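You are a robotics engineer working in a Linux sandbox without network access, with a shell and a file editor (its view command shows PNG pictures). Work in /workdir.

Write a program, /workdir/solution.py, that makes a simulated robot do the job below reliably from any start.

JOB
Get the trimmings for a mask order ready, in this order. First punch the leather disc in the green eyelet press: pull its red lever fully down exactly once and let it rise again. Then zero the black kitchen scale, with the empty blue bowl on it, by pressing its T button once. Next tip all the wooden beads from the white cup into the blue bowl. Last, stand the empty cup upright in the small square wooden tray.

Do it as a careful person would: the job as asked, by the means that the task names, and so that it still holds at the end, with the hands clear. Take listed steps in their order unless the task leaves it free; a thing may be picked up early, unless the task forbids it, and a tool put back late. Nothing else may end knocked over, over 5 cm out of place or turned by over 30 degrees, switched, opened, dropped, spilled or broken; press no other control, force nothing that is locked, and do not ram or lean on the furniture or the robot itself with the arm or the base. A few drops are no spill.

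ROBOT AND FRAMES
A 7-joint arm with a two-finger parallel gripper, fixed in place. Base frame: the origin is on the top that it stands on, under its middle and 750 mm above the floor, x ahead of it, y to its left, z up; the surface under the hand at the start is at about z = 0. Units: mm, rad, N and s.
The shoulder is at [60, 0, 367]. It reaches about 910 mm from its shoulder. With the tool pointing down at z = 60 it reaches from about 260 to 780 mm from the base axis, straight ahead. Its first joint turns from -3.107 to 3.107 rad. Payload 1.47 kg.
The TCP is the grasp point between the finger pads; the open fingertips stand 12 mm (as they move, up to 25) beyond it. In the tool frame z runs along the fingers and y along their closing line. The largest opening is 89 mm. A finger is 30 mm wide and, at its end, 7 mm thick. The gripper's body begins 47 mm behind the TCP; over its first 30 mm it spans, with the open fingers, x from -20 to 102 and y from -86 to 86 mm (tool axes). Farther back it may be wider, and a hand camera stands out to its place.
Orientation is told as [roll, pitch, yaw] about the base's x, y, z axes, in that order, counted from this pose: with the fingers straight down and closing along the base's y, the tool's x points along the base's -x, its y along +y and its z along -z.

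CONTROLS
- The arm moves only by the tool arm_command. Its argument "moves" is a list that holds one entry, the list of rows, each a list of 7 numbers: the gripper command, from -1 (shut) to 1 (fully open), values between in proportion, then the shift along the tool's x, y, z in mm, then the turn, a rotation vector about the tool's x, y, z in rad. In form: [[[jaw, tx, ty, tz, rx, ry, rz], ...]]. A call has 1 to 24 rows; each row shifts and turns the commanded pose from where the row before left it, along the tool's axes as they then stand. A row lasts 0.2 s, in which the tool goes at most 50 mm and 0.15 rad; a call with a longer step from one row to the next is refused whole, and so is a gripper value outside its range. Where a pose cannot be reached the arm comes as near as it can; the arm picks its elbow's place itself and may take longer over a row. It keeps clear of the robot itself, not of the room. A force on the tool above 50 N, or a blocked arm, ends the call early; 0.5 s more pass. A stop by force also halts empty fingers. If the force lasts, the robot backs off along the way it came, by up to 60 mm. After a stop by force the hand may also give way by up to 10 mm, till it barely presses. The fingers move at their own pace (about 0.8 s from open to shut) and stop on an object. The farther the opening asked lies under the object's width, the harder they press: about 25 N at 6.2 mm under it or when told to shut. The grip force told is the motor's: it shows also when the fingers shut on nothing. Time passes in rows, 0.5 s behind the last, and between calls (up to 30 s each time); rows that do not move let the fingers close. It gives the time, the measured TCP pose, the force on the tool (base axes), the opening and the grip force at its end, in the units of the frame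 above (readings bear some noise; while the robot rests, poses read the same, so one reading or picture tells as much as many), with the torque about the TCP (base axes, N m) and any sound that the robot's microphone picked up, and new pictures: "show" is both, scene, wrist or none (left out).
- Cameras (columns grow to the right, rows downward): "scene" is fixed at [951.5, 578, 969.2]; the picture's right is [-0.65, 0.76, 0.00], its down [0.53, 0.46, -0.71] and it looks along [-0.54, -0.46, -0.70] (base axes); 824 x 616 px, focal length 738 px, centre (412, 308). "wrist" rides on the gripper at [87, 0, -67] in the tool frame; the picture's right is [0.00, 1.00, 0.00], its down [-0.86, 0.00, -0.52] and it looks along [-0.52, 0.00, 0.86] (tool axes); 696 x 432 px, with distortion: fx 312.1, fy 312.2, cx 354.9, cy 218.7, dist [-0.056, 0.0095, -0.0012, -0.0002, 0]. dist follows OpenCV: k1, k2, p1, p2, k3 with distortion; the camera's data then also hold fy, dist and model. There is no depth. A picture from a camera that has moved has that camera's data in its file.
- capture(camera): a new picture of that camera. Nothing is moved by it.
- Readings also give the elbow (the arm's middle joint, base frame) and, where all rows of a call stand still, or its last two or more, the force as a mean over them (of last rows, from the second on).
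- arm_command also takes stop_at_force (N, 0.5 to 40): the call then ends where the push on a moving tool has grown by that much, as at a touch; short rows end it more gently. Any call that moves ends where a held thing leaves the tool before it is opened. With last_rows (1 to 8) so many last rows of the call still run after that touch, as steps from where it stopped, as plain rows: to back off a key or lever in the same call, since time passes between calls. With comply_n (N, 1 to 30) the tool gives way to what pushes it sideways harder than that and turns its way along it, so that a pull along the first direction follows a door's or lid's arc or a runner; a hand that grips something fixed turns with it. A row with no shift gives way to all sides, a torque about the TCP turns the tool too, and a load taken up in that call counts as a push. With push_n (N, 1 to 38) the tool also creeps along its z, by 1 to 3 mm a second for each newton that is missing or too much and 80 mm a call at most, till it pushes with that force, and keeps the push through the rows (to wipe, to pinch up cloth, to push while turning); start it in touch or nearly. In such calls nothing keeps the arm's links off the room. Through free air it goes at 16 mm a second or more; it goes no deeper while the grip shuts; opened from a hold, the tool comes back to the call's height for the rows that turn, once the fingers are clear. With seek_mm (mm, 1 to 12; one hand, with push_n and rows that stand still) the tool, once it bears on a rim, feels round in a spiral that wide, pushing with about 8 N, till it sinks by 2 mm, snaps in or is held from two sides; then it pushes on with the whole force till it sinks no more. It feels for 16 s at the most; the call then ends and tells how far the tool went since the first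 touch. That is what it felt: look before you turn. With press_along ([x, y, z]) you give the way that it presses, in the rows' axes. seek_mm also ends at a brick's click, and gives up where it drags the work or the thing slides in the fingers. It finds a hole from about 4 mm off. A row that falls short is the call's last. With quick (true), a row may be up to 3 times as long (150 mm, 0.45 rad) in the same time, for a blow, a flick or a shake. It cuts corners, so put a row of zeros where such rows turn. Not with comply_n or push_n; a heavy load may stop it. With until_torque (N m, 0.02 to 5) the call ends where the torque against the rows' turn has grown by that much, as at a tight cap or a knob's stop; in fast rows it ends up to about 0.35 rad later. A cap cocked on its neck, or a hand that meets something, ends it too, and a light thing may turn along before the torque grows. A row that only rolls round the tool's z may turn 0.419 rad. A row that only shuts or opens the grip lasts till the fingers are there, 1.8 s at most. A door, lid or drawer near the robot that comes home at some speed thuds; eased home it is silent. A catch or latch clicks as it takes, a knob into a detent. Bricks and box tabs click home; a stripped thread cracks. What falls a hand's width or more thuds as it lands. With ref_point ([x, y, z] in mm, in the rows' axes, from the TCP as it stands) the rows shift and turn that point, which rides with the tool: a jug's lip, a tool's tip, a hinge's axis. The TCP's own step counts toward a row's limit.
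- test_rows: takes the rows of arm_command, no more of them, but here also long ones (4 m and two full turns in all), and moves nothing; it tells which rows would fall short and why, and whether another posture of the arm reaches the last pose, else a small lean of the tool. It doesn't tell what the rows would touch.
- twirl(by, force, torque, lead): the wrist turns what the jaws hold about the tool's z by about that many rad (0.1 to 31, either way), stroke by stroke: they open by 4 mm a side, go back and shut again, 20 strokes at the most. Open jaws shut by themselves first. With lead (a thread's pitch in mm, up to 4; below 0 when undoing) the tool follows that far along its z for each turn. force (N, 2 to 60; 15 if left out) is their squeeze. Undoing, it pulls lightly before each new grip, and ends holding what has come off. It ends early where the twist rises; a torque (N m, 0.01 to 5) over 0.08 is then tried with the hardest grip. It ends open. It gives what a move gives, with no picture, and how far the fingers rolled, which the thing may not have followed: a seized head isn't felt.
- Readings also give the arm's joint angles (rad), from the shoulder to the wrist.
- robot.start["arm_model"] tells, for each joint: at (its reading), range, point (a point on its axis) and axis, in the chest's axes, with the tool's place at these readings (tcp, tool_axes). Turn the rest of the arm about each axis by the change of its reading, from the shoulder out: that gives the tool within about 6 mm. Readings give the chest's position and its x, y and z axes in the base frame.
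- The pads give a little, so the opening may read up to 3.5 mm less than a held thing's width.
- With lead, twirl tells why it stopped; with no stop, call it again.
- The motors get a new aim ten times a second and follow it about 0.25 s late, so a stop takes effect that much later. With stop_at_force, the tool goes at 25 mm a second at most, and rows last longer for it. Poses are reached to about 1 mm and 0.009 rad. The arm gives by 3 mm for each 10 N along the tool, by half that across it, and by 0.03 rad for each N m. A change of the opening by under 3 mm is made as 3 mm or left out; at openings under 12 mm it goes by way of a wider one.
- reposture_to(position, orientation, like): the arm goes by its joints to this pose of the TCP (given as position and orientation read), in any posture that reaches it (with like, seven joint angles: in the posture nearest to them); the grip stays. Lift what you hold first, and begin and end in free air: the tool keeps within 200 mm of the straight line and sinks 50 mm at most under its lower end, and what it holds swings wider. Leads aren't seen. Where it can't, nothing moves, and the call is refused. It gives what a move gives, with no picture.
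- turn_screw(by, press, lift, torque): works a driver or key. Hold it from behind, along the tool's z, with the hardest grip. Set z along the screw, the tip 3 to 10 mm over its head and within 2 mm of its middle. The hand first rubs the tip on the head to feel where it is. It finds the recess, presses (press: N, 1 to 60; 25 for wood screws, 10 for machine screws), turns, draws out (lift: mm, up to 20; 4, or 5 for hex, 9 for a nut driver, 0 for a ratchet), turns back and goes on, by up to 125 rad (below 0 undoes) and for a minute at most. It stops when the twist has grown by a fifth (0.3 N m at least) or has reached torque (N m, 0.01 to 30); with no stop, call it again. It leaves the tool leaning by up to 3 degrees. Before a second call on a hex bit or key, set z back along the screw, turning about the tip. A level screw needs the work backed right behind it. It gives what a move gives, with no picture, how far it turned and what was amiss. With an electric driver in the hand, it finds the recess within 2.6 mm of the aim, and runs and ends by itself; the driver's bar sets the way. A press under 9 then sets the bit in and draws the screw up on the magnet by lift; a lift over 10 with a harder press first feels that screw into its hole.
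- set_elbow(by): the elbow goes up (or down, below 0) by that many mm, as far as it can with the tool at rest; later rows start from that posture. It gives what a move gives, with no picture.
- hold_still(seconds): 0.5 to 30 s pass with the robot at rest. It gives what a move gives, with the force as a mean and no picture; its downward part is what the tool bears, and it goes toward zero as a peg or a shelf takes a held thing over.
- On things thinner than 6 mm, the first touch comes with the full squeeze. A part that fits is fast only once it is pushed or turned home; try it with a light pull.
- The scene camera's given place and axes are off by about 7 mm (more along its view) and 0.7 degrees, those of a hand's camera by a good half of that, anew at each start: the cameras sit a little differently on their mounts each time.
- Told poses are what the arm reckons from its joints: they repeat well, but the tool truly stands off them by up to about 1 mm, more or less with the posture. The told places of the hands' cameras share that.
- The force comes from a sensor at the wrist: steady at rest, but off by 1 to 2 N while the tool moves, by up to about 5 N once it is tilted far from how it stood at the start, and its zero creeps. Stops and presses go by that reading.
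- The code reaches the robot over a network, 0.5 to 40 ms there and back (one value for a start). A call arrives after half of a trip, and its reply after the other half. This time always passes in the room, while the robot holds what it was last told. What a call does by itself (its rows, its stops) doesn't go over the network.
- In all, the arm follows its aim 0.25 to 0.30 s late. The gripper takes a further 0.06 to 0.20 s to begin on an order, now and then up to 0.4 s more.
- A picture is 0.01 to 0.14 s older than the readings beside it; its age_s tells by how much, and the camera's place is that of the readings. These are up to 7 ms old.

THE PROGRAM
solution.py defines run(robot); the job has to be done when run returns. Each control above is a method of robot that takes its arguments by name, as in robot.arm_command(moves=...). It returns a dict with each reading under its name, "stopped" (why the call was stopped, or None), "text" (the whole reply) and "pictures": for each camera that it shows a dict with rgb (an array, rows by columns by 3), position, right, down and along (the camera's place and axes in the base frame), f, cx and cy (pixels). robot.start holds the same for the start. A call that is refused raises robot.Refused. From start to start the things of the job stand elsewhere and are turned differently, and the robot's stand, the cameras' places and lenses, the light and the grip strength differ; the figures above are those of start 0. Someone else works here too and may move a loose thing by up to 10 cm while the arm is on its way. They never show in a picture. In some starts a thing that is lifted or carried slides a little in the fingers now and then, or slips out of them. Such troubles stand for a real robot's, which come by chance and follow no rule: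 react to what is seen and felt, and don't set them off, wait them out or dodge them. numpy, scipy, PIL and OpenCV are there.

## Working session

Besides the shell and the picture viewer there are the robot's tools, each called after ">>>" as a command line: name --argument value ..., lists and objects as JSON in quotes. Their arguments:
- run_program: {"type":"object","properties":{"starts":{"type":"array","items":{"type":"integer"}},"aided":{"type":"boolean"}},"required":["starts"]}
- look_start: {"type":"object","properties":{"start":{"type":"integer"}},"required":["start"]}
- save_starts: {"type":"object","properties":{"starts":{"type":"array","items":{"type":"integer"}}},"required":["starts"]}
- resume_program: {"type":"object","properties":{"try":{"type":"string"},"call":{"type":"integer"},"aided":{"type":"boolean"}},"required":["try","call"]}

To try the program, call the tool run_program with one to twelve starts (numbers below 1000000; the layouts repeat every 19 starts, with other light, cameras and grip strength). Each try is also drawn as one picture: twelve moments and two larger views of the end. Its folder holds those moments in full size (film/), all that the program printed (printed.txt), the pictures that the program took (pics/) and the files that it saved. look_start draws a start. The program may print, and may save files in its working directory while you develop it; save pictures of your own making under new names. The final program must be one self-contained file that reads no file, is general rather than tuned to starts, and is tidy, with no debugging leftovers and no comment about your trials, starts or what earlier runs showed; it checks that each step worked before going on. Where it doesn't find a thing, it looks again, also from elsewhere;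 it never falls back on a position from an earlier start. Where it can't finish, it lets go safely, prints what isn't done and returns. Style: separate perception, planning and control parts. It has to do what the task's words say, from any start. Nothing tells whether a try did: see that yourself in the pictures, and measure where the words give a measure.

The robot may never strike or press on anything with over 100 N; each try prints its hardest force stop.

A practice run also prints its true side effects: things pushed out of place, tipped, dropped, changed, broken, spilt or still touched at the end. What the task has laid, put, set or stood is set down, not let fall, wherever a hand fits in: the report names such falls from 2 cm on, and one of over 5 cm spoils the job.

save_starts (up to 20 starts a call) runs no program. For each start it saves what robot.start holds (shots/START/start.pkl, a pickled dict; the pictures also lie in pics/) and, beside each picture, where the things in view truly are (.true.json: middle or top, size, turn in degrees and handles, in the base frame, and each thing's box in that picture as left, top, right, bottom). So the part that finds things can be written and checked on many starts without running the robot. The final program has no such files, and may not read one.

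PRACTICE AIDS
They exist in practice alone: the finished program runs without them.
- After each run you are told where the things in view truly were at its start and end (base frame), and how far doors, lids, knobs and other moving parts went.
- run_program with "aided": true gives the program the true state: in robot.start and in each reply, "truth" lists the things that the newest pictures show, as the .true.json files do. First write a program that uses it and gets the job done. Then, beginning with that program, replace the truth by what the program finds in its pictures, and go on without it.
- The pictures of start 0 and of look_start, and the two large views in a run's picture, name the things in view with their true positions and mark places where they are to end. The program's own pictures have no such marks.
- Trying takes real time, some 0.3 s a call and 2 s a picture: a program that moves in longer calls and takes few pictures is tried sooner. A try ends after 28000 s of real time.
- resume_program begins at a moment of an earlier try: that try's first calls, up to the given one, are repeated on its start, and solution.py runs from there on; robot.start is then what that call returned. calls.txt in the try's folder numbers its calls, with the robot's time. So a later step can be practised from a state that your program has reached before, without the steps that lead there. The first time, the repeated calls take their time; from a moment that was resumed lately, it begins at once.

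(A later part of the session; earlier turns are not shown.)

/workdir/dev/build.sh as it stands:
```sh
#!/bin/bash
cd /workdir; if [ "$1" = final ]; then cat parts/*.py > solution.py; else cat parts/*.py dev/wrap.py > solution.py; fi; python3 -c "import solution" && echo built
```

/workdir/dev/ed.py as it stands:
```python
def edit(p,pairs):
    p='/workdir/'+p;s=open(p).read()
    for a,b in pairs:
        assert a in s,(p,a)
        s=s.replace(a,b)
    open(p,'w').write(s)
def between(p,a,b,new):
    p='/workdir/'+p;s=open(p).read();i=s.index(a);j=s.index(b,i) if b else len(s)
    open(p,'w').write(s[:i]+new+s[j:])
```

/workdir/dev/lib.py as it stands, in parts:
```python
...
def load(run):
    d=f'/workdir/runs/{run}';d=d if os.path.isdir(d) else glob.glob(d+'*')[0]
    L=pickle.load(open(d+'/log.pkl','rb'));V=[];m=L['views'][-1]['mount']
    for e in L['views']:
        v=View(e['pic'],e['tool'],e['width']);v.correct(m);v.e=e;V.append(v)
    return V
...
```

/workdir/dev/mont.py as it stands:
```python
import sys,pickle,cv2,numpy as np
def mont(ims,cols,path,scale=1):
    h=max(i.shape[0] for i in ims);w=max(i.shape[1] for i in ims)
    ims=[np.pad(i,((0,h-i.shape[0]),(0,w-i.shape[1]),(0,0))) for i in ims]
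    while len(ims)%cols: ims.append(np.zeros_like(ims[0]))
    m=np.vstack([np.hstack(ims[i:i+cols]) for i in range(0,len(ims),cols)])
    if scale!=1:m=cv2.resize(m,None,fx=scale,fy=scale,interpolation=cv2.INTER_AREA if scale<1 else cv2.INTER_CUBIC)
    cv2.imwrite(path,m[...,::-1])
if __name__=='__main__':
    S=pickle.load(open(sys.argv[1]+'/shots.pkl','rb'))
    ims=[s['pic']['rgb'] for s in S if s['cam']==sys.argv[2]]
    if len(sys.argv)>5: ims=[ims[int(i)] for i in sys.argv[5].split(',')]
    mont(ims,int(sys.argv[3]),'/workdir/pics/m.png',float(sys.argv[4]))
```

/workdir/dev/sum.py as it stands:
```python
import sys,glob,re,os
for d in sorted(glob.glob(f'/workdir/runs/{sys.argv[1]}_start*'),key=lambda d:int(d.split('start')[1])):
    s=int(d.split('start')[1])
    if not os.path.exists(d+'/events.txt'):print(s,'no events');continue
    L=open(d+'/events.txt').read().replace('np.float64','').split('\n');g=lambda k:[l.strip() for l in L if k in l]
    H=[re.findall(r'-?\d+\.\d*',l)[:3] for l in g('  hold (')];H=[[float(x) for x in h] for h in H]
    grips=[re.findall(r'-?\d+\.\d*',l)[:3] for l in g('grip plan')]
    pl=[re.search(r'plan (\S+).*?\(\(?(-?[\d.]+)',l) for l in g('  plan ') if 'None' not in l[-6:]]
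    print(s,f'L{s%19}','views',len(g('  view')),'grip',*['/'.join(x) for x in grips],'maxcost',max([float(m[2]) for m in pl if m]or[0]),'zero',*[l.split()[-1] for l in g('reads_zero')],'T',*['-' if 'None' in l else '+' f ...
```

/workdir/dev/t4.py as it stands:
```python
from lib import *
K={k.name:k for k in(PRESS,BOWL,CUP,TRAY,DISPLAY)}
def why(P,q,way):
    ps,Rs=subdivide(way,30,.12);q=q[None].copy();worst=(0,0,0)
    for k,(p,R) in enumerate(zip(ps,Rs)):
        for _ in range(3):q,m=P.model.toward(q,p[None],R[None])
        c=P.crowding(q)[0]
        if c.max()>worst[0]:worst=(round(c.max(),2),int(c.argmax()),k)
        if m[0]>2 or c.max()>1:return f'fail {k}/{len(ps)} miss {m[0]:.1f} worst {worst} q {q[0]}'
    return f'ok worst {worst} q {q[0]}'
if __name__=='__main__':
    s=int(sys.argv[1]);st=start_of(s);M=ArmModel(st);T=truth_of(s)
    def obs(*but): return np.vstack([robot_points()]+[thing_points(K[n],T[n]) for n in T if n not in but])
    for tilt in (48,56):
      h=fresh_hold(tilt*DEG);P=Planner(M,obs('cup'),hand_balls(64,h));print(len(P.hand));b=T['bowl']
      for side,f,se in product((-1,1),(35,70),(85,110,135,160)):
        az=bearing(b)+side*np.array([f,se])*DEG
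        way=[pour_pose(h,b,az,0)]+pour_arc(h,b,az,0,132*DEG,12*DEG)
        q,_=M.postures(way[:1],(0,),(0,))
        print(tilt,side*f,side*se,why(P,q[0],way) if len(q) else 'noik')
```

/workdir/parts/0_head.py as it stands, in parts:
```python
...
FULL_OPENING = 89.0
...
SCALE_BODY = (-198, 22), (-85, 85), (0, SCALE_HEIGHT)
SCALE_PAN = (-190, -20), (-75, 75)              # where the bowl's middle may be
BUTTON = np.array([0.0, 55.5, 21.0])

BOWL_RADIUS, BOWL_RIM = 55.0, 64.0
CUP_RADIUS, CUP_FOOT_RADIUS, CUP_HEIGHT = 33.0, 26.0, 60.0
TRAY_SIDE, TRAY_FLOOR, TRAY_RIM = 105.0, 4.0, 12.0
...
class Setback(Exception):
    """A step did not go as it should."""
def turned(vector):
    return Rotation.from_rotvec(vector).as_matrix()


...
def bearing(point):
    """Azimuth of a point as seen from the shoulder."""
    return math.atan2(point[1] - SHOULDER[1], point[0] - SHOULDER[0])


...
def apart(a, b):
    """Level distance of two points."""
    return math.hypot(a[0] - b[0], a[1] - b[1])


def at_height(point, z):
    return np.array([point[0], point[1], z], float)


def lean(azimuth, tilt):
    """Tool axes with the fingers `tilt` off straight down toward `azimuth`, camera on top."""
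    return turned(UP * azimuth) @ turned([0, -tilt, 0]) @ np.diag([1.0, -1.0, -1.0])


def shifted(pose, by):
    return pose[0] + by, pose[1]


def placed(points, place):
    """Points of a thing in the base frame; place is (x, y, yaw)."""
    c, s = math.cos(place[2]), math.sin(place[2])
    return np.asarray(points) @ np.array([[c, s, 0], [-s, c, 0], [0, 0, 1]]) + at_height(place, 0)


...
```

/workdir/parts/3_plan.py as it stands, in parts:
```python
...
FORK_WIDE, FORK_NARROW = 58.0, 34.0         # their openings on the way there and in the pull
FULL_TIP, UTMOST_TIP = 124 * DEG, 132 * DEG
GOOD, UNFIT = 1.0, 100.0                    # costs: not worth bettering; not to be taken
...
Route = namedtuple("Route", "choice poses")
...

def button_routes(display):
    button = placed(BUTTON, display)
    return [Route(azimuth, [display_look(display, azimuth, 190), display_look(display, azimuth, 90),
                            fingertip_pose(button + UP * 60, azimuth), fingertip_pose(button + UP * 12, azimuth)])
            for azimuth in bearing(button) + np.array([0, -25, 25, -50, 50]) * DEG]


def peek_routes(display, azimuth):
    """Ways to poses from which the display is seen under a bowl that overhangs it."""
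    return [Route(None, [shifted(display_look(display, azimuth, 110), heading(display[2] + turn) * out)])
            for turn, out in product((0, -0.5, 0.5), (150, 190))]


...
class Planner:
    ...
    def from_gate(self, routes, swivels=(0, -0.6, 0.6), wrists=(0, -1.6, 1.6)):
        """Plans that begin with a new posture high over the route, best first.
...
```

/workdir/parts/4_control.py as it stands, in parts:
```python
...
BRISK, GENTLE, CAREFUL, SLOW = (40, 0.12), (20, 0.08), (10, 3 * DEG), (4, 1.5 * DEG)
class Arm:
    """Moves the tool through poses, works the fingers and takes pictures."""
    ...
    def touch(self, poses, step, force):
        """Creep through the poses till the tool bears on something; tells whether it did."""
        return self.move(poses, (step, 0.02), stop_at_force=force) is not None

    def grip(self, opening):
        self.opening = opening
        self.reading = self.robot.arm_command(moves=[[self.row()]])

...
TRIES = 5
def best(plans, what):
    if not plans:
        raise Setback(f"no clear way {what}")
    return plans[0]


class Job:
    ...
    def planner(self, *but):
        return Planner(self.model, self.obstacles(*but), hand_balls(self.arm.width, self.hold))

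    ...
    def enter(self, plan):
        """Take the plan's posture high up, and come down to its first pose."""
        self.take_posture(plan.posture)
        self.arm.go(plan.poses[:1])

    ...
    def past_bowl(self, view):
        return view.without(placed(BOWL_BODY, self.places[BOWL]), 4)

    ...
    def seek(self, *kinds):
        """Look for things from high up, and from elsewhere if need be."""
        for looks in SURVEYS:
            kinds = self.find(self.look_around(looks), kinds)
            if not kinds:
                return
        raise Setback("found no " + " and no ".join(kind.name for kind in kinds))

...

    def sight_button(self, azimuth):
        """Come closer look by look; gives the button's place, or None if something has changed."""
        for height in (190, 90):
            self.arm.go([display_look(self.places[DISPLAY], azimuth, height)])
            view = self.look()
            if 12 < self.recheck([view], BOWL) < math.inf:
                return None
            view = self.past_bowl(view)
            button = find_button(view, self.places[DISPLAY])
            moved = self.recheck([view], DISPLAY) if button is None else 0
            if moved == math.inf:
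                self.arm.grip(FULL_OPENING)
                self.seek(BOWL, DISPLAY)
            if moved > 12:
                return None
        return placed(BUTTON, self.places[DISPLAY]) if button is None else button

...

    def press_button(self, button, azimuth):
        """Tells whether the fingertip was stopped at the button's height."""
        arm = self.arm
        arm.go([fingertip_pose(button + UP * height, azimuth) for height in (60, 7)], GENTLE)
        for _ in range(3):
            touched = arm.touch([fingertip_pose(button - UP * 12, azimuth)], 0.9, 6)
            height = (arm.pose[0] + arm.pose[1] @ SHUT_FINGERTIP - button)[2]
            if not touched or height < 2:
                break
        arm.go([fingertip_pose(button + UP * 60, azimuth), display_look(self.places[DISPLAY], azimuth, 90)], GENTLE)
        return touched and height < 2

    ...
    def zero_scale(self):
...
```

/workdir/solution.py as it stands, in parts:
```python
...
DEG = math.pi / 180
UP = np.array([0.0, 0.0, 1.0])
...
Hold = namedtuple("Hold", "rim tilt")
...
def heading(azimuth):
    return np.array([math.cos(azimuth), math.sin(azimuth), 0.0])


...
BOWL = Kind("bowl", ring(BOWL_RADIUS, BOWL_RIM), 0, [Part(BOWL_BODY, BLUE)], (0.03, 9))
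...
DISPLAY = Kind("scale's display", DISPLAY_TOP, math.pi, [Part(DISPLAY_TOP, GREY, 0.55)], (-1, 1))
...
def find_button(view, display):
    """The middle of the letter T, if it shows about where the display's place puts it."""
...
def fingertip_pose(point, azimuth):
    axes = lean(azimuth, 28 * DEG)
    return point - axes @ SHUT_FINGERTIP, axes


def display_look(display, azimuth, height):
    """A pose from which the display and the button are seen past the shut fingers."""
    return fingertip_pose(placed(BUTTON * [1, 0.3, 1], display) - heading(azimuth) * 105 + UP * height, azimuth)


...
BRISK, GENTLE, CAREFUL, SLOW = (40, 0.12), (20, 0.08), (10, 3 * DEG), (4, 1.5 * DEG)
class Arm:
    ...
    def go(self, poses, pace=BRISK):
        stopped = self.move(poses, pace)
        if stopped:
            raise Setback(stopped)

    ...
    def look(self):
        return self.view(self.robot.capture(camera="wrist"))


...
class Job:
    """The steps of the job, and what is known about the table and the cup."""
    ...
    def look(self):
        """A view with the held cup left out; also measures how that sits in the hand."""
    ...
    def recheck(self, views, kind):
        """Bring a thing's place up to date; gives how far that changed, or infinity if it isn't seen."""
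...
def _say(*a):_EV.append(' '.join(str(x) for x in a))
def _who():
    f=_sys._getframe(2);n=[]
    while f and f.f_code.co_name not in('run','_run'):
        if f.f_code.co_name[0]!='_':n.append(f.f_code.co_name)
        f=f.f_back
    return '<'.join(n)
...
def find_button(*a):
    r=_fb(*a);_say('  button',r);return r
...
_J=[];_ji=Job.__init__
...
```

```bash
cd /workdir; python3 dev/sum.py 016; grep -n -A40 "note bowl" runs/016_start120/events.txt | cut -c1-190 | grep -v repost | sed -n '14,60p'
```

```text
26 L7 views 40 grip 0.48/165./56. 0.48/165./56. maxcost 0.97 zero True T + + beads F nohold 0 last [2.06, -1.72, 23.86] SETBACK the cup slid in the fingers
108 L13 views 27 grip 1.74/-60./56. maxcost 1.97 zero True T + + beads F nohold 0 last [6.5, -0.6, 21.9]
109 L14 views 27 grip 0.37/105./56. maxcost 0.85 zero True T + + beads F nohold 0 last [1.56, 0.19, 19.7]
110 L15 views 27 grip 0.47/90./56. maxcost 0.8 zero True T + + beads F nohold 0 last [3.2, -0.38, 18.25]
111 L16 views 27 grip 0.45/105./56. maxcost 0.57 zero True T + + beads F nohold 0 last [1.78, 0.62, 17.86]
112 L17 views 27 grip 1.4/-30./56. maxcost 1.79 zero True T + + beads F nohold 0 last [1.22, -1.36, 17.59]
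113 L18 views 27 grip 0.48/150./56. maxcost 2.12 zero True T + + beads F nohold 0 last [3.94, -0.4, 20.65]
114 L0 views 27 grip 0.52/120./56. maxcost 1.22 zero True T + + beads F nohold 0 last [4.49, -1.51, 20.91]
115 L1 views 27 grip 0.47/120./56. maxcost 4.79 zero True T + + beads F nohold 0 last [1.63, -0.7, 19.54]
120 L6 views 32 grip 0.48/150./56. maxcost 2.6 zero None None None True T + + + + beads F nohold 0 last [2.6, -0.29, 18.51]
39-  move go<bottom_lever<pull_lever t 59.9 p [539.5 235.6 194.8] q [-0.04  0.89  0.06  1.58  1.11  1.68 -1.  ] F [-0.1, 0.2, 1.9] w 34.3   
40-  move go<bottom_lever<pull_lever t 60.7 p [539.5 235.3 192. ] q [-0.04  0.91  0.07  1.57  1.11  1.69 -1.  ] F [-1.0, 0.4, 3.9] w 34.9   
41-  move go<bottom_lever<pull_lever t 61.4 p [539.7 236.2 191.5] q [-0.05  0.92  0.07  1.56  1.12  1.69 -1.  ] F [-2.1, 0.3, 10.1] w 36.0   
42-  move go<bottom_lever<pull_lever t 62.2 p [539.6 236.8 191.2] q [-0.06  0.94  0.08  1.55  1.13  1.71 -1.  ] F [-5.2, -0.4, 15.0] w 36.7   
43-  move go<pull_lever t 69.0 p [445.4 332.3 344.8] q [ 0.41 -0.08  0.2   2.19  0.47  0.76 -0.41] F [0.2, -0.2, -0.1] w 34.0   
44-  move go<pull_lever t 71.9 p [438.  290.6 436.5] q [ 0.36 -0.24  0.14  2.09  0.43  1.04 -0.39] F [0.1, -0.2, 0.0] w 58.0   
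45-  view 8 look<look<pull_lever
46-  lever_up True
47-  plan from_here<from_here<rise<approach_button<zero_scale 3 of 3 (np.float64(0.03), np.float64(0.0), None, array([ 0.35, -0.23,  0.14,  1.9 ,  0.38,  1.21, -0.32]))
48-  move go<rise<approach_button<zero_scale t 74.5 p [438.7 291.  499.4] q [ 0.35 -0.23  0.13  1.9   0.38  1.21 -0.32] F [0.5, 0.0, 0.2] w 88.7   
49-  plan from_gate<approach_button<zero_scale 45 of 45 (np.float64(0.22), np.float64(6.969318825708172), array([ 0.01, -0.02,  0.06,  1.75,  0.03,  0.92, -0.06]), array([ 0.12,  1.11, -0.  
51-  move go<enter<approach_button<zero_scale t 79.6 p [679.2  53.3 241.3] q [ 0.03  0.35  0.05  2.05 -0.01  0.24 -0.04] F [0.4, -0.1, -0.3] w 0.0   
52-  move go<sight_button<approach_button<zero_scale t 80.3 p [678.8  53.2 241.3] q [ 0.03  0.35  0.05  2.06 -0.01  0.24 -0.04] F [0.6, -0.2, -0.1] w 0.0   
53-  view 9 look<look<sight_button<approach_button<zero_scale
54:  note bowl [693.81 125.62   0.01]
55-  button [805.52  90.61  21.  ]
56-  move go<sight_button<approach_button<zero_scale t 81.7 p [679.7  52.8 141.7] q [ 0.04  0.58  0.04  2.06 -0.02  0.01 -0.04] F [0.6, -0.1, 0.0] w 0.0   
57-  view 10 look<look<sight_button<approach_button<zero_scale
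58:  note bowl [693.79 125.63   0.03]
59-  button [805.52  90.61  21.  ]
60-  move go<press_button<zero_scale t 84.3 p [810.1  91.4  59.3] q [ 0.12  1.13  0.    1.29 -0.02  0.23  0.01] F [0.3, 0.1, 0.7] w 0.0   
61-  move touch<press_button<zero_scale t 86.4 p [810.6  91.5  58.8] q [ 0.12  1.13  0.    1.28 -0.02  0.24  0.01] F [0.0, -0.1, 0.9] w 0.0 {'stop_at_force': 6} STOP stopped in row 8: the fo
62-  move touch<press_button<zero_scale t 88.6 p [810.6  90.8  58.6] q [ 0.12  1.13  0.01  1.28 -0.02  0.24  0.01] F [-0.1, -0.4, 1.6] w 0.0 {'stop_at_force': 6} STOP stopped in row 8: the f
63-  move touch<press_button<zero_scale t 90.8 p [810.5  90.8  58.5] q [ 0.12  1.13  0.01  1.28 -0.02  0.25  0.01] F [-0.1, -0.3, 1.9] w 0.0 {'stop_at_force': 6} STOP stopped in row 8: the f
64-  move go<press_button<zero_scale t 93.3 p [675.9  52.9 138.1] q [ 0.04  0.58  0.04  2.08 -0.02 -0.01 -0.03] F [0.6, -0.2, 0.0] w 0.0   
65-  view 11 look<look<shows_zero<zero_scale
66:  note bowl [723.79  91.06   0.  ]
67-  reads_zero None
68-  plan from_here<from_here<shows_zero<zero_scale 6 of 6 (np.float64(0.07), np.float64(0.0), None, array([-0.42,  0.66,  0.28,  1.86, -0.03,  0.18, -0.33]))
69-  move go<shows_zero<zero_scale t 98.4 p [715.9 -91.4 157.9] q [-0.43  0.66  0.29  1.87 -0.04  0.16 -0.33] F [0.2, 0.0, 0.2] w 0.0   
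70-  view 12 look<look<shows_zero<zero_scale
71:  note bowl [724.64  89.49   0.  ]
72-  reads_zero None
73-  plan from_here<from_here<shows_zero<zero_scale 6 of 6 (np.float64(0.0), np.float64(0.0), None, array([-0.42,  0.66,  0.28,  1.86, -0.04,  0.18, -0.32]))
74-  move go<shows_zero<zero_scale t 102.8 p [715.9 -92.2 158.2] q [-0.42  0.66  0.28  1.87 -0.04  0.16 -0.32] F [0.2, 0.0, -0.4] w 0.0   
75-  plan from_here<from_here<rise<approach_button<zero_scale 3 of 3 (np.float64(0.11), np.float64(0.0), None, array([-0.59, -0.01,  0.4 ,  1.74,  0.19,  0.94, -0.38]))
76-  move go<rise<approach_button<zero_scale t 105.5 p [628.1 -80.7 497.4] q [-0.57 -0.04  0.37  1.79  0.21  0.92 -0.4 ] F [0.3, 0.2, -0.1] w 0.0   
77-  plan from_gate<approach_button<zero_scale 45 of 45 (np.float64(1.73), np.float64(6.969318825708172), array([ 0.01, -0.02,  0.06,  1.75,  0.03,  0.92, -0.06]), array([ 0.12,  1.11, -0.  
79-  move go<enter<approach_button<zero_scale t 110.0 p [676.7  52.1 240.5] q [-0.27  0.37  0.35  2.05 -0.31  0.27  0.18] F [0.3, -0.6, 0.1] w 0.0   
80-  move go<sight_button<approach_button<zero_scale t 110.8 p [676.3  51.6 240.4] q [-0.27  0.37  0.35  2.05 -0.31  0.27  0.18] F [0.5, -0.1, 0.0] w 0.0   
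81-  view 13 look<look<sight_button<approach_button<zero_scale
82:  note bowl [723.93  91.07  -0.  ]
83-  button [805.88  90.96  21.  ]
84-  move go<sight_button<approach_button<zero_scale t 112.0 p [677.7  51.7 139.8] q [-0.1   0.59  0.14  2.04 -0.43  0.04  0.31] F [0.2, -0.1, 0.1] w 0.0   
85-  view 14 look<look<sight_button<approach_button<zero_scale
86:  note bowl [723.75  91.11   0.02]
87-  button [805.52  90.61  21.  ]
```

View /workdir/runs/016_start120/film.png

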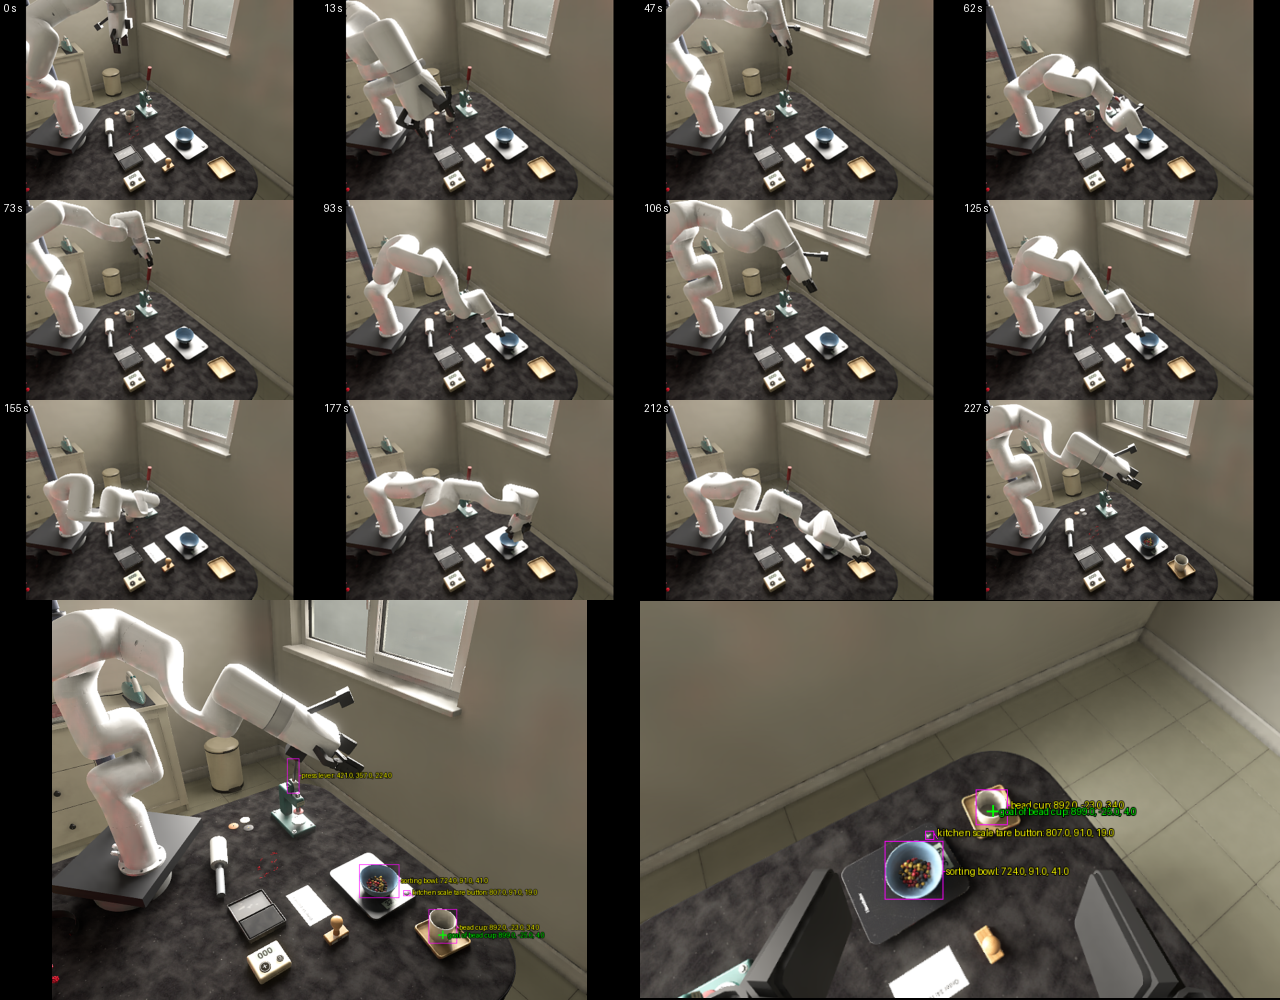

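```bash
cd /workdir; grep -A14 "view 14" runs/016_start120/events.txt | cut -c1-330 ; grep "STOP" runs/016_start120/events.txt | cut -c150-500 | head -4; sed -n 1,200p runs/016_start120/calls.txt | sed -n '44,62p' | cut -c1-200
```

```text
  view 14 look<look<sight_button<approach_button<zero_scale
  note bowl [723.75  91.11   0.02]
  button [805.52  90.61  21.  ]
  move go<press_button<zero_scale t 114.8 p [807.8  90.3  57.2] q [-0.02  1.14  0.17  1.28 -0.41  0.26  0.27] F [0.3, 0.0, -0.3] w 0.0   
  move touch<press_button<zero_scale t 118.8 p [808.7  90.2  47.5] q [-0.01  1.17  0.16  1.26 -0.41  0.25  0.27] F [0.5, -0.1, 1.9] w 0.0 {'stop_at_force': 6} STOP stopped in row 17: the force on the tool changed by as much as was asked; the commanded pose now lies on the row's line, as far along as the tool got 
  move go<press_button<zero_scale t 121.5 p [676.2  50.9 139.7] q [-0.11  0.58  0.14  2.05 -0.45  0.03  0.31] F [0.3, -0.2, -0.1] w 0.0   
  view 15 look<look<shows_zero<zero_scale
  note bowl [723.59  91.2    0.03]
  reads_zero None
  plan from_here<from_here<shows_zero<zero_scale 6 of 6 (np.float64(0.07), np.float64(0.0), None, array([-0.58,  0.7 ,  0.44,  1.84, -0.4 ,  0.21, -0.06]))
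  move go<shows_zero<zero_scale t 127.3 p [717.6 -91.  158.7] q [-0.57  0.7   0.43  1.84 -0.38  0.2  -0.07] F [0.5, -0.2, -0.1] w 0.0   
  view 16 look<look<shows_zero<zero_scale
  note bowl [724.76  89.07  -0.01]
  reads_zero True
  grip plan (np.float64(0.48), array([150.,  56.]), array([-0.96,  0.82,  1.82,  1.79,  0.19,  1.68, -1.61]), array([-0.62,  1.24,  0.93,  2.1 , -0.32,  0.96, -2.08])) 12.5
rce': 6} STOP stopped in row 8: the force on the tool changed by as much as was asked; the commanded pose now lies on the row's line, as far along as the tool got 
orce': 6} STOP stopped in row 8: the force on the tool changed by as much as was asked; the commanded pose now lies on the row's line, as far along as the tool got 
orce': 6} STOP stopped in row 8: the force on the tool changed by as much as was asked; the commanded pose now lies on the row's line, as far along as the tool got 
orce': 6} STOP stopped in row 17: the force on the tool changed by as much as was asked; the commanded pose now lies on the row's line, as far along as the tool got 
44 77.6 s reposture_to
45 79.6 s arm_command
46 80.3 s arm_command
47 80.3 s capture
48 81.7 s arm_command
49 81.7 s capture
50 84.3 s arm_command
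51 86.4 s arm_command
52 88.6 s arm_command
53 90.8 s arm_command
54 93.3 s arm_command
55 96.9 s hold_still
56 96.9 s capture
57 98.4 s arm_command
58 101.9 s hold_still
59 101.9 s capture
60 102.8 s arm_command
61 105.5 s arm_command
62 106.3 s arm_command
```

```bash
cd /workdir; cat dev/lib.py dev/t13.py; cat > dev/res.py <<'EOF'
"""res.py run viewindex  : prints a _run preamble restoring the state at that view"""
import sys,pickle,numpy as np
e=pickle.load(open(f'/workdir/runs/{sys.argv[1]}/log.pkl','rb'));v=e['views'][int(sys.argv[2])]
N={'press':'PRESS','bowl':'BOWL','cup':'CUP','tray':'TRAY',"scale's display":'DISPLAY'}
print('def _setup(robot):\n    job=Job(robot);job.arm.mount=np.array(%s)'%np.round(v['mount'],3).tolist())
print('    job.places={%s}'%','.join(f'{N[k]}:np.array({np.round(p,4).tolist()})' for k,p in v['places'].items()))
print('    job.arm.opening=%s'%(0 if v['hold'] or v['width']<5 else round(v['width'])))
if v['hold']:print('    job.hold=Hold(np.array(%s),%s)'%(np.round(v['hold'][0],2).tolist(),v['hold'][1]))
print('    return job')
EOF
dev/build.sh; python3 dev/res.py 016_start120 10 >> solution.py; cat >> solution.py <<'EOF'
def _run(robot):
    job=_setup(robot);arm=job.arm;b=np.array([805.52,90.61,21]);az=6.97*DEG
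    arm.go([fingertip_pose(b+UP*60,az)],GENTLE);job.recheck([job.look()],BOWL)
    arm.go([fingertip_pose(b+UP*90-heading(az)*30,az)],GENTLE);job.recheck([job.look()],BOWL)
    arm.go([display_look(job.places[DISPLAY],az,90)],GENTLE);job.recheck([job.look()],BOWL)
EOF
```

```text
import sys,glob,pickle,json,time,os
sys.path.insert(0,'/workdir/dev')
src=''.join(open(f).read() for f in sorted(glob.glob('/workdir/parts/*.py')))
exec(compile(src,'parts','exec'))
from mont import mont
np.set_printoptions(precision=2,suppress=True,linewidth=170)
def rpy2R(o): return Rotation.from_euler('xyz',o).as_matrix()@TOOL_AT_ZERO
def start_of(s): return pickle.load(open(f'/workdir/shots/{s%19}/start.pkl','rb'))
def truth_of(s):
    T={t['name']:t for t in json.load(open(f'/workdir/shots/{s%19}/pics/000_scene.true.json'))['things']}
    l=T['press lever'];yaw=math.atan2(l['axis'][1],l['axis'][0])-math.pi/2
    b=np.array(T['kitchen scale tare button']['centre']);d=b-placed(BUTTON,[0,0,yaw])
    return {'press':np.r_[l['pivot'][:2],yaw],'bowl':np.r_[T['sorting bowl']['centre'][:2],0],'cup':np.r_[T['bead cup']['centre'][:2],0],
      'tray':np.r_[T['wooden tray']['top'][:2],T['wooden tray']['yaw']*DEG],"scale's display":np.r_[d[:2],yaw]}
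def err(kind,place,T):
    if place is None:return None
    e=place-T[kind.name];e[2]=((e[2]+kind.period/2)%kind.period-kind.period/2)/DEG if kind.period else 0
    return np.round(e,1)
def load(run):
    d=f'/workdir/runs/{run}';d=d if os.path.isdir(d) else glob.glob(d+'*')[0]
    L=pickle.load(open(d+'/log.pkl','rb'));V=[];m=L['views'][-1]['mount']
    for e in L['views']:
        v=View(e['pic'],e['tool'],e['width']);v.correct(m);v.e=e;V.append(v)
    return V
def show(V,idx,cols=3,scale=.62):
    ims=[]
    for i in idx:
        im=np.ascontiguousarray(V[i].rgb.astype(np.uint8));cv2.putText(im,str(i),(5,25),0,.9,(0,255,0),2);ims.append(im)
    mont(ims,cols,'/workdir/pics/m.png',scale)
from t4 import *
ims=[]
for a in sys.argv[1:]:
    r,idx=a.split(':');V=load(r)
    for i in map(int,idx.split(',')):
        v=V[i];im=np.ascontiguousarray(v.rgb.astype(np.uint8));cv2.putText(im,f"{r[9:]} {i} {v.e['t']} {v.e['who'][5:30]}",(5,25),0,.7,(0,255,0),2)
        if v.e['hold']:
            h=Hold(*v.e['hold']);h=measure_hold(v,h) or h
            for p in v.project(held_points(CUP_BODY,h,v.tool)):cv2.circle(im,tuple(int(x) for x in p),1,(255,0,0),-1)
        ims.append(im)
mont(ims,3,'/workdir/pics/m.png',.7)
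built
```

>>> resume_program --try "016_start120" --call 49

```text
start 120: the program ran to its end; ended at 87 s after 6 calls; force stops 0; side effects: none; picture: runs/017_start120/film.png
truly, at the start (base frame, mm): press lever middle [421.0, 357.0, 224.0], turned to -0.0 degrees (shut 0.0, open 65.0); kitchen scale tare button middle [807.0, 91.0, 19.0], slid to -0.0 (shut 0.0, open 2.0); bead cup middle [316.0, 260.0, 30.0], turned -150.0 degrees; sorting bowl middle [694.0, 126.0, 41.0], turned 45.0 degrees; wooden tray top [899.0, -25.0, 4.0], turned -54.0 degrees
truly, at the end (base frame, mm): press lever middle [421.0, 357.0, 224.0], turned to -0.0 degrees (shut 0.0, open 65.0); kitchen scale tare button middle [807.0, 91.0, 19.0], slid to -0.0 (shut 0.0, open 2.0); bead cup middle [316.0, 260.0, 30.0], turned -150.0 degrees; sorting bowl middle [756.0, 93.0, 41.0], turned 45.0 degrees; wooden tray top [899.0, -25.0, 4.0], turned -54.0 degrees; kitchen scale middle [707.0, 113.0, 9.0], turned 45.0 degrees; rubber stamp middle [629.0, -78.0, 39.0], turned 45.0 degrees; index card middle [537.0, 14.0, 0.0], turned 135.0 degrees; wooden tray middle [899.0, -25.0, 6.0], turned -54.0 degrees; zero key middle [508.0, -178.0, 25.0], slid to -0.0 (shut 0.0, open 2.0); ink pad middle [403.0, -50.0, 8.0], turned 45.0 degrees; row counter middle [481.0, -184.0, 12.0], turned 45.0 degrees; count key middle [479.0, -206.0, 25.0], slid to -0.0 (shut 0.0, open 2.0); lint roller middle [263.0, 40.0, 19.0], turned 114.0 degrees
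truly, parts that move: press lever turns from 0 (shut) to 65 (open) degrees: -0 at the start, -0 to 65 on the way, -0 at the end; kitchen scale tare button slides from 0 (shut) to 2 (open) mm: -0 at the start, -0 to -0 on the way, -0 at the end; press ram slides from 0 (shut) to 24 (open) mm: -0 at the start, -0 to 23.5 on the way, -0 at the end; roll of sticky tape turns from 0 (shut) to 360 (open) degrees: 0 at the start, 0 to 0 on the way, 0 at the end; zero key slides from 0 (shut) to 2 (open) mm: -0 at the start, -0 to -0 on the way, -0 at the end; count key slides from 0 (shut) to 2 (open) mm: -0 at the start, -0 to -0 on the way, -0 at the end
```

```bash
cd /workdir; cut -c1-150 runs/017_start120/events.txt; cd dev; python3 t13.py 017_start120:0,1,2
```

```text
  move go t 83.7 p [807.5  89.8 110.2] q [ 0.11  0.99  0.01  1.37 -0.01  0.29  0.  ] F [0.2, 0.0, 0.0] w 0.0   
  view 0 look<look
  move go t 85.0 p [777.7  86.6 140.3] q [ 0.11  0.84  0.01  1.57 -0.01  0.24  0.01] F [0.5, -0.1, -0.3] w 0.0   
  view 1 look<look
  note bowl [755.41  93.26  -0.06]
  move go t 86.8 p [676.3  51.7 140.5] q [ 0.02  0.57  0.06  2.07 -0.01  0.01 -0.05] F [0.4, 0.3, -0.3] w 0.0   
  view 2 look<look
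  note bowl [754.97  92.97  -0.06]
```

View /workdir/pics/m.png

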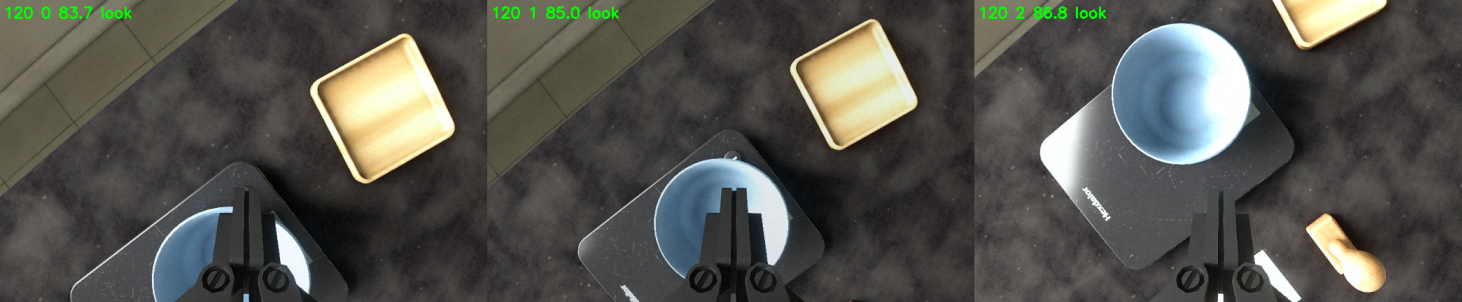

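```bash
cd /workdir; grep -E "hold|note bowl|approach_bowl" runs/011_start27/events.txt | cut -c1-150 | head -24; grep -E "note bowl|press_button" runs/011_start20/events.txt | cut -c1-150
```

```text
  note bowl [657.33 162.08   0.01]
  note bowl [657.72 160.53  -0.  ]
  note bowl [657.98 160.61   0.02]
  note bowl [657.97 160.42   0.04]
  hold (array([ 1.55, -0.88, 19.13]), 56.0)
  plan from_here<from_here<approach_bowl<pour<with_cup<tip_beads 24 of 54 (np.float64(0.5), array([100.02, 135.02]), None, array([ 0.41,  0.94,  0.25,
  move go<approach_bowl<pour<with_cup<tip_beads t 119.8 p [501.8 264.7 146.3] q [-0.87  1.2   1.16  2.1  -0.15  0.61 -1.67] F [-0.7, -1.6, -0.1] w 63.
  view 15 look<look<approach_bowl<pour<with_cup<tip_beads
  hold (array([-3.8 , -2.2 , 13.95]), 56.0)
  move go<approach_bowl<pour<with_cup<tip_beads t 123.2 p [664.  116.  119.2] q [-0.75  1.39  1.06  1.34 -0.14  1.1  -1.81] F [-1.0, -1.6, 1.0] w 63.9
  move go<tip<approach_bowl<pour<with_cup<tip_beads t 126.9 p [686.  128.4 120.4] q [-0.35  1.12  0.84  1.23 -0.62  1.19 -1.9 ] F [0.1, -0.4, -0.9] w 
  view 16 look<look<tip<approach_bowl<pour<with_cup<tip_beads
  hold (array([ 2.36, -0.11,  0.5 ]), 56.0)
  note bowl [670.43 147.8    0.02]
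  move go<approach_bowl<pour<with_cup<tip_beads t 130.8 p [665.2 116.9 138.3] q [-0.75  1.35  1.07  1.34 -0.12  1.12 -1.79] F [-0.9, -1.2, 0.4] w 63.9
  plan from_here<from_here<approach_bowl<pour<with_cup<tip_beads 19 of 54 (np.float64(3.27), array([ 98.61, 133.61]), None, array([ 0.43,  0.98,  0.22
  move go<approach_bowl<pour<with_cup<tip_beads t 132.4 p [664.  117.6 164.5] q [-0.77  1.31  1.09  1.37 -0.1   1.13 -1.77] F [-1.0, -1.6, -0.2] w 63.
  view 17 look<look<approach_bowl<pour<with_cup<tip_beads
  hold (array([ 1.59, -0.63, -0.27]), 56.0)
  move go<approach_bowl<pour<with_cup<tip_beads t 133.8 p [676.2 104.  138. ] q [-0.74  1.36  1.06  1.29 -0.11  1.13 -1.8 ] F [-0.7, -1.6, -0.3] w 63.
  move go<tip<approach_bowl<pour<with_cup<tip_beads t 137.5 p [695.3 120.9 133.9] q [-0.34  1.11  0.83  1.18 -0.6   1.23 -1.91] F [-0.2, -0.3, -1.1] w
  view 18 look<look<tip<approach_bowl<pour<with_cup<tip_beads
  hold (array([ 1.55, -0.  ,  0.31]), 56.0)
  note bowl [670.58 147.86   0.03]
  note bowl [ 530.16 -100.82    0.  ]
  note bowl [ 529.07 -102.29   -0.05]
  note bowl [ 529.22 -102.89   -0.02]
  move go<press_button<zero_scale t 83.0 p [ 584.3 -203.7   58.1] q [-0.47  0.69  0.06  1.98  1.13  0.39 -1.98] F [0.2, -1.0, 0.1] w 0.0   
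  move touch<press_button<zero_scale t 86.9 p [ 585.  -204.5   47.3] q [-0.48  0.72  0.07  1.96  1.14  0.38 -2.  ] F [-0.1, -0.4, 2.2] w 0.0 {'stop_at
  move go<press_button<zero_scale t 89.8 p [ 455.6 -254.3  139.4] q [-0.62  0.29 -0.07  2.33  1.02  0.56 -2.08] F [0.2, -0.5, -0.3] w 0.0   
  note bowl [ 501.68 -147.49    0.  ]
  note bowl [ 502.58 -148.01   -0.  ]
```

```bash
cd /workdir; cat > /tmp/e.py <<'EOF'
import sys; sys.path.insert(0,'/workdir/dev')
from ed import *
edit('parts/0_head.py',[('''SCALE_PAN = (-190, -20), (-75, 75)              # where the bowl's middle may be
''','''SCALE_PAN = (-190, -20), (-75, 75)              # where the bowl's middle may be
PAN_MIDDLE = np.array([-104.0, 0.0, 0.0])
'''),('''BOWL_RADIUS, BOWL_RIM = 55.0, 64.0
''','''BOWL_RADIUS, BOWL_RIM, BOWL_FLARE = 55.0, 64.0, 15 * DEG
''')])
edit('parts/3_plan.py',[('''FULL_TIP, UTMOST''','''BUTTON_ROOM, BOWL_SHIFT = 84.0, 45.0        # from the bowl's middle: what the fingers need; the most it is moved
PINCH, PINCH_OPENING = np.array([-4.0, 0.0, 17.0]), 28.0    # where the pads hold the bowl's wall
FULL_TIP, UTMOST''')])
between('parts/3_plan.py','def button_routes(display):','def peek_routes','''def hover_pose(point, azimuth):
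    """The last pose before the fingers go down on a point; from here the bowl shows, if it is near."""
    return fingertip_pose(point - heading(azimuth) * 40 + UP * 80, azimuth)


def azimuths_toward(point):
    return bearing(point) + np.array([0, -25, 25, -50, 50]) * DEG


def button_routes(display):
    button = placed(BUTTON, display)
    return [Route(azimuth, [display_look(display, azimuth, 190), display_look(display, azimuth, 90),
                            hover_pose(button, azimuth), fingertip_pose(button + UP * 60, azimuth),
                            fingertip_pose(button + UP * 12, azimuth)])
            for azimuth in azimuths_toward(button)]


def pinch_pose(bowl, azimuth, side):
    """The fingers astride the bowl's wall, on its left (side 1) or its right (side -1)."""
    axes = turned(-side * BOWL_FLARE * heading(azimuth)) @ lean(azimuth, 28 * DEG)
    wall = at_height(bowl, BOWL_RIM - 7) + heading(azimuth + side * math.pi / 2) * (BOWL_RADIUS - 3)
    return wall - axes @ PINCH, axes


def shift_routes(bowl, display):
    """Ways to take the bowl by its wall toward the pan's middle; the choice is (azimuth, side).

    The poses: where the bowl shows; over its wall; astride that; and the same two at its new place.
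    """
    way = at_height(placed(PAN_MIDDLE, display) - bowl, 0)
    way *= min(1, BOWL_SHIFT / np.linalg.norm(way))
    routes = []
    for azimuth, side in product(azimuths_toward(bowl), (1, -1)):
        pinch = pinch_pose(bowl, azimuth, side)
        back = -pinch[1][:, 2] * 40
        poses = [shifted(pinch, by) for by in (UP * 70 - heading(azimuth) * 70, back, 0, way, way + back)]
        routes.append(Route((azimuth, side), poses))
    return routes


''')
between('parts/4_control.py','    def sight_button(self','    def press_button(','''    def bowl_stays(self, view):
        return not 12 < self.recheck([view], BOWL) < math.inf

    def shift_bowl(self):
        """Take the bowl by its wall and set it back from the button, if it stays where it is seen."""
        arm, display = self.arm, self.places[DISPLAY]
        arm.grip(PINCH_OPENING)
        plan = best(self.planner(BOWL).from_gate(shift_routes(self.places[BOWL], display)), "to the bowl")
        self.enter(plan)
        if self.recheck([self.look()], BOWL) > 12:
            return
        routes = shift_routes(self.places[BOWL], display)
        _, over, pinch, there, clear = next(route.poses for route in routes if np.allclose(route.choice, plan.choice, atol=0.1))
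        arm.go([over], GENTLE)
        if arm.touch([pinch], 4, 5):
            arm.go([over], GENTLE)
            return
        arm.grip(0)
        arm.go([shifted(pinch, UP * 3), shifted(there, UP * 3), there], SLOW)
        arm.grip(PINCH_OPENING)
        arm.go([clear, plan.poses[0]], GENTLE)
        self.recheck([self.look()], BOWL)

    def sight_button(self, azimuth):
        """Come closer look by look; gives the button's place, or None if something has changed."""
        for height in (190, 90):
            self.arm.go([display_look(self.places[DISPLAY], azimuth, height)])
            view = self.look()
            if not self.bowl_stays(view):
                return None
            view = self.past_bowl(view)
            button = find_button(view, self.places[DISPLAY])
            moved = self.recheck([view], DISPLAY) if button is None else 0
            if moved == math.inf:
                self.arm.grip(FULL_OPENING)
                self.seek(BOWL, DISPLAY)
            if moved > 12:
                return None
        if button is None:
            button = placed(BUTTON, self.places[DISPLAY])
        self.arm.go([hover_pose(button, azimuth)], GENTLE)
        return button if self.bowl_stays(self.look()) else None

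    def approach_button(self):
        """Come close to the button, with the bowl out of the way; gives the button and the hand's azimuth."""
        for _ in range(TRIES):
            if apart(self.places[BOWL], placed(BUTTON, self.places[DISPLAY])) < BUTTON_ROOM:
                self.shift_bowl()
                continue
            self.arm.grip(0)
            plan = best(self.planner().from_gate(button_routes(self.places[DISPLAY])), "to the T button")
            self.enter(plan)
            button = self.sight_button(plan.choice)
            if button is not None:
                return button, plan.choice
        raise Setback("the T button was not seen from close by")

''')
EOF
python3 /tmp/e.py; dev/build.sh; python3 dev/res.py 016_start120 10 >> solution.py; cat >> solution.py <<'EOF'
_g=Arm.grip
def _gg(self,o):_g(self,o);_say('  grip',o,self.width,self.reading['ft_force'],self.reading['torque']);'shift_bowl' in _who() and _J[0].look()
Arm.grip=_gg
def _run(robot):
    job=_setup(robot);job.zero_scale()
EOF
```

```text
built
```

>>> resume_program --try "016_start120" --call 49

```text
start 120: the program ran to its end; ended at 111 s after 18 calls; force stops 0; side effects: none; picture: runs/018_start120/film.png
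truly, at the start (base frame, mm): press lever middle [421.0, 357.0, 224.0], turned to -0.0 degrees (shut 0.0, open 65.0); kitchen scale tare button middle [807.0, 91.0, 19.0], slid to -0.0 (shut 0.0, open 2.0); bead cup middle [316.0, 260.0, 30.0], turned -150.0 degrees; sorting bowl middle [694.0, 126.0, 41.0], turned 45.0 degrees; wooden tray top [899.0, -25.0, 4.0], turned -54.0 degrees
truly, at the end (base frame, mm): press lever middle [421.0, 357.0, 224.0], turned to -0.0 degrees (shut 0.0, open 65.0); kitchen scale tare button middle [807.0, 91.0, 19.0], slid to -0.0 (shut 0.0, open 2.0); sorting bowl middle [756.0, 93.0, 41.0], turned 45.0 degrees; wooden tray top [899.0, -25.0, 4.0], turned -54.0 degrees; rubber stamp middle [629.0, -78.0, 39.0], turned 45.0 degrees; wooden tray middle [899.0, -25.0, 6.0], turned -54.0 degrees; kitchen scale middle [707.0, 113.0, 9.0], turned 45.0 degrees; zero key middle [508.0, -178.0, 25.0], slid to -0.0 (shut 0.0, open 2.0); index card middle [537.0, 14.0, 0.0], turned 135.0 degrees; row counter middle [481.0, -184.0, 12.0], turned 45.0 degrees; count key middle [479.0, -206.0, 25.0], slid to -0.0 (shut 0.0, open 2.0); ink pad middle [403.0, -50.0, 8.0], turned 45.0 degrees
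truly, parts that move: press lever turns from 0 (shut) to 65 (open) degrees: -0 at the start, -0 to -0 on the way, -0 at the end; kitchen scale tare button slides from 0 (shut) to 2 (open) mm: -0 at the start, -0 to 1.3 on the way, -0 at the end; zero key slides from 0 (shut) to 2 (open) mm: -0 at the start, -0 to -0 on the way, -0 at the end; count key slides from 0 (shut) to 2 (open) mm: -0 at the start, -0 to -0 on the way, -0 at the end
```

```bash
cd /workdir; cut -c1-170 runs/018_start120/events.txt
```

```text
  grip 0 0.0 [0.5, 0.0, 0.0] [0.0, 0.04, 0.01]
  plan from_gate<approach_button<zero_scale 45 of 45 (np.float64(0.22), np.float64(6.9691994782408075), array([ 0.01, -0.02,  0.06,  1.75,  0.03,  0.92, -0.06]), array([ 
  plan from_here<from_here<rise<take_posture<enter<approach_button<zero_scale 3 of 3 (np.float64(0.12), np.float64(0.0), None, array([ 0.01, -0.02,  0.07,  1.76,  0.02,  
  move go<rise<take_posture<enter<approach_button<zero_scale t 85.3 p [636.8  47.6 499.8] q [ 0.01 -0.03  0.07  1.76  0.02  0.91 -0.06] F [0.6, 0.1, -0.1] w 0.0   
  move go<enter<approach_button<zero_scale t 87.5 p [676.5  50.8 239.7] q [ 0.02  0.35  0.06  2.06  0.02  0.24 -0.07] F [0.5, -0.1, -0.1] w 0.0   
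  move go<sight_button<approach_button<zero_scale t 88.2 p [676.4  50.8 240.4] q [ 0.02  0.35  0.06  2.06  0.02  0.24 -0.07] F [0.4, -0.1, -0.3] w 0.0   
  view 0 look<look<sight_button<approach_button<zero_scale
  note bowl [694.08 125.62  -0.03]
  button [805.88  90.96  21.  ]
  move go<sight_button<approach_button<zero_scale t 89.5 p [676.5  51.1 141. ] q [ 0.03  0.57  0.05  2.07  0.01  0.01 -0.07] F [0.3, 0.0, -0.2] w 0.0   
  view 1 look<look<sight_button<approach_button<zero_scale
  note bowl [693.68 124.83  -0.03]
  button [805.16  90.26  21.  ]
  move go<sight_button<approach_button<zero_scale t 91.1 p [767.3  85.2 130.4] q [ 0.12  0.83  0.    1.62  0.01  0.2  -0.01] F [0.5, -0.2, -0.1] w 0.0   
  view 2 look<look<sight_button<approach_button<zero_scale
  move go<press_button<zero_scale t 93.2 p [806.5  89.5  58.1] q [ 0.12  1.11  0.    1.31  0.01  0.22 -0.01] F [0.4, -0.1, 0.0] w 0.0   
  move touch<press_button<zero_scale t 97.4 p [807.9  89.6  47.4] q [ 0.12  1.15  0.    1.29  0.01  0.21 -0.01] F [0.5, 0.0, 1.7] w 0.0 {'stop_at_force': 6} STOP stopped 
  move go<press_button<zero_scale t 100.1 p [674.9  52.3 139.8] q [ 0.04  0.57  0.04  2.07  0.01  0.01 -0.05] F [0.3, 0.1, -0.1] w 0.0   
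  view 3 look<look<shows_zero<zero_scale
  note bowl [754.86  93.34  -0.01]
  plan from_here<from_here<shows_zero<zero_scale 6 of 6 (np.float64(0.07), np.float64(0.0), None, array([-0.41,  0.66,  0.27,  1.86, -0.  ,  0.18, -0.35]))
  move go<shows_zero<zero_scale t 106.0 p [715.1 -91.5 160.1] q [-0.4   0.65  0.27  1.87  0.    0.18 -0.34] F [0.3, -0.2, -0.3] w 0.0   
  view 4 look<look<shows_zero<zero_scale
  note bowl [754.5   91.2    0.03]
  reads_zero None
  plan from_here<from_here<shows_zero<zero_scale 6 of 6 (np.float64(0.0), np.float64(0.0), None, array([-0.4 ,  0.66,  0.27,  1.86,  0.  ,  0.18, -0.35]))
  move go<shows_zero<zero_scale t 111.2 p [715.7 -92.4 160.2] q [-0.41  0.65  0.27  1.87  0.    0.18 -0.35] F [0.3, 0.0, -0.1] w 0.0   
```

```bash
cd /workdir; tail -2 runs/017_start120/calls.txt; dev/build.sh; python3 dev/res.py 017_start120 2 >> solution.py; cat >> solution.py <<'EOF'
_g=Arm.grip
def _gg(self,o):_g(self,o);_say('  grip',o,self.width,self.reading['ft_force'],self.reading['torque']);'shift_bowl' in _who() and _J[0].look()
Arm.grip=_gg
def _run(robot):
    job=_setup(robot);job.zero_scale()
EOF
```

```text
54 86.8 s arm_command
55 86.9 s capture
built
```

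>>> resume_program --try "017_start120" --call 55

```text
start 120: the program ran to its end; ended at 138 s after 34 calls; force stops 0; side effects: none; picture: runs/019_start120/film.png
truly, at the start (base frame, mm): press lever middle [421.0, 357.0, 224.0], turned to -0.0 degrees (shut 0.0, open 65.0); kitchen scale tare button middle [807.0, 91.0, 19.0], slid to -0.0 (shut 0.0, open 2.0); bead cup middle [316.0, 260.0, 30.0], turned -150.0 degrees; sorting bowl middle [694.0, 126.0, 41.0], turned 45.0 degrees; wooden tray top [899.0, -25.0, 4.0], turned -54.0 degrees
truly, at the end (base frame, mm): press lever middle [421.0, 357.0, 224.0], turned to -0.0 degrees (shut 0.0, open 65.0); kitchen scale tare button middle [807.0, 91.0, 19.0], slid to -0.0 (shut 0.0, open 2.0); sorting bowl middle [717.0, 113.0, 41.0], turned 44.0 degrees; wooden tray top [899.0, -25.0, 4.0], turned -54.0 degrees; rubber stamp middle [629.0, -78.0, 39.0], turned 45.0 degrees; wooden tray middle [899.0, -25.0, 6.0], turned -54.0 degrees; kitchen scale middle [707.0, 113.0, 9.0], turned 45.0 degrees; zero key middle [508.0, -178.0, 25.0], slid to -0.0 (shut 0.0, open 2.0); index card middle [537.0, 14.0, 0.0], turned 135.0 degrees; row counter middle [481.0, -184.0, 12.0], turned 45.0 degrees; count key middle [479.0, -206.0, 25.0], slid to -0.0 (shut 0.0, open 2.0); ink pad middle [403.0, -50.0, 8.0], turned 45.0 degrees
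truly, parts that move: press lever turns from 0 (shut) to 65 (open) degrees: -0 at the start, -0 to -0 on the way, -0 at the end; kitchen scale tare button slides from 0 (shut) to 2 (open) mm: -0 at the start, -0 to 1.4 on the way, -0 at the end; zero key slides from 0 (shut) to 2 (open) mm: -0 at the start, -0 to -0 on the way, -0 at the end; count key slides from 0 (shut) to 2 (open) mm: -0 at the start, -0 to -0 on the way, -0 at the end
```

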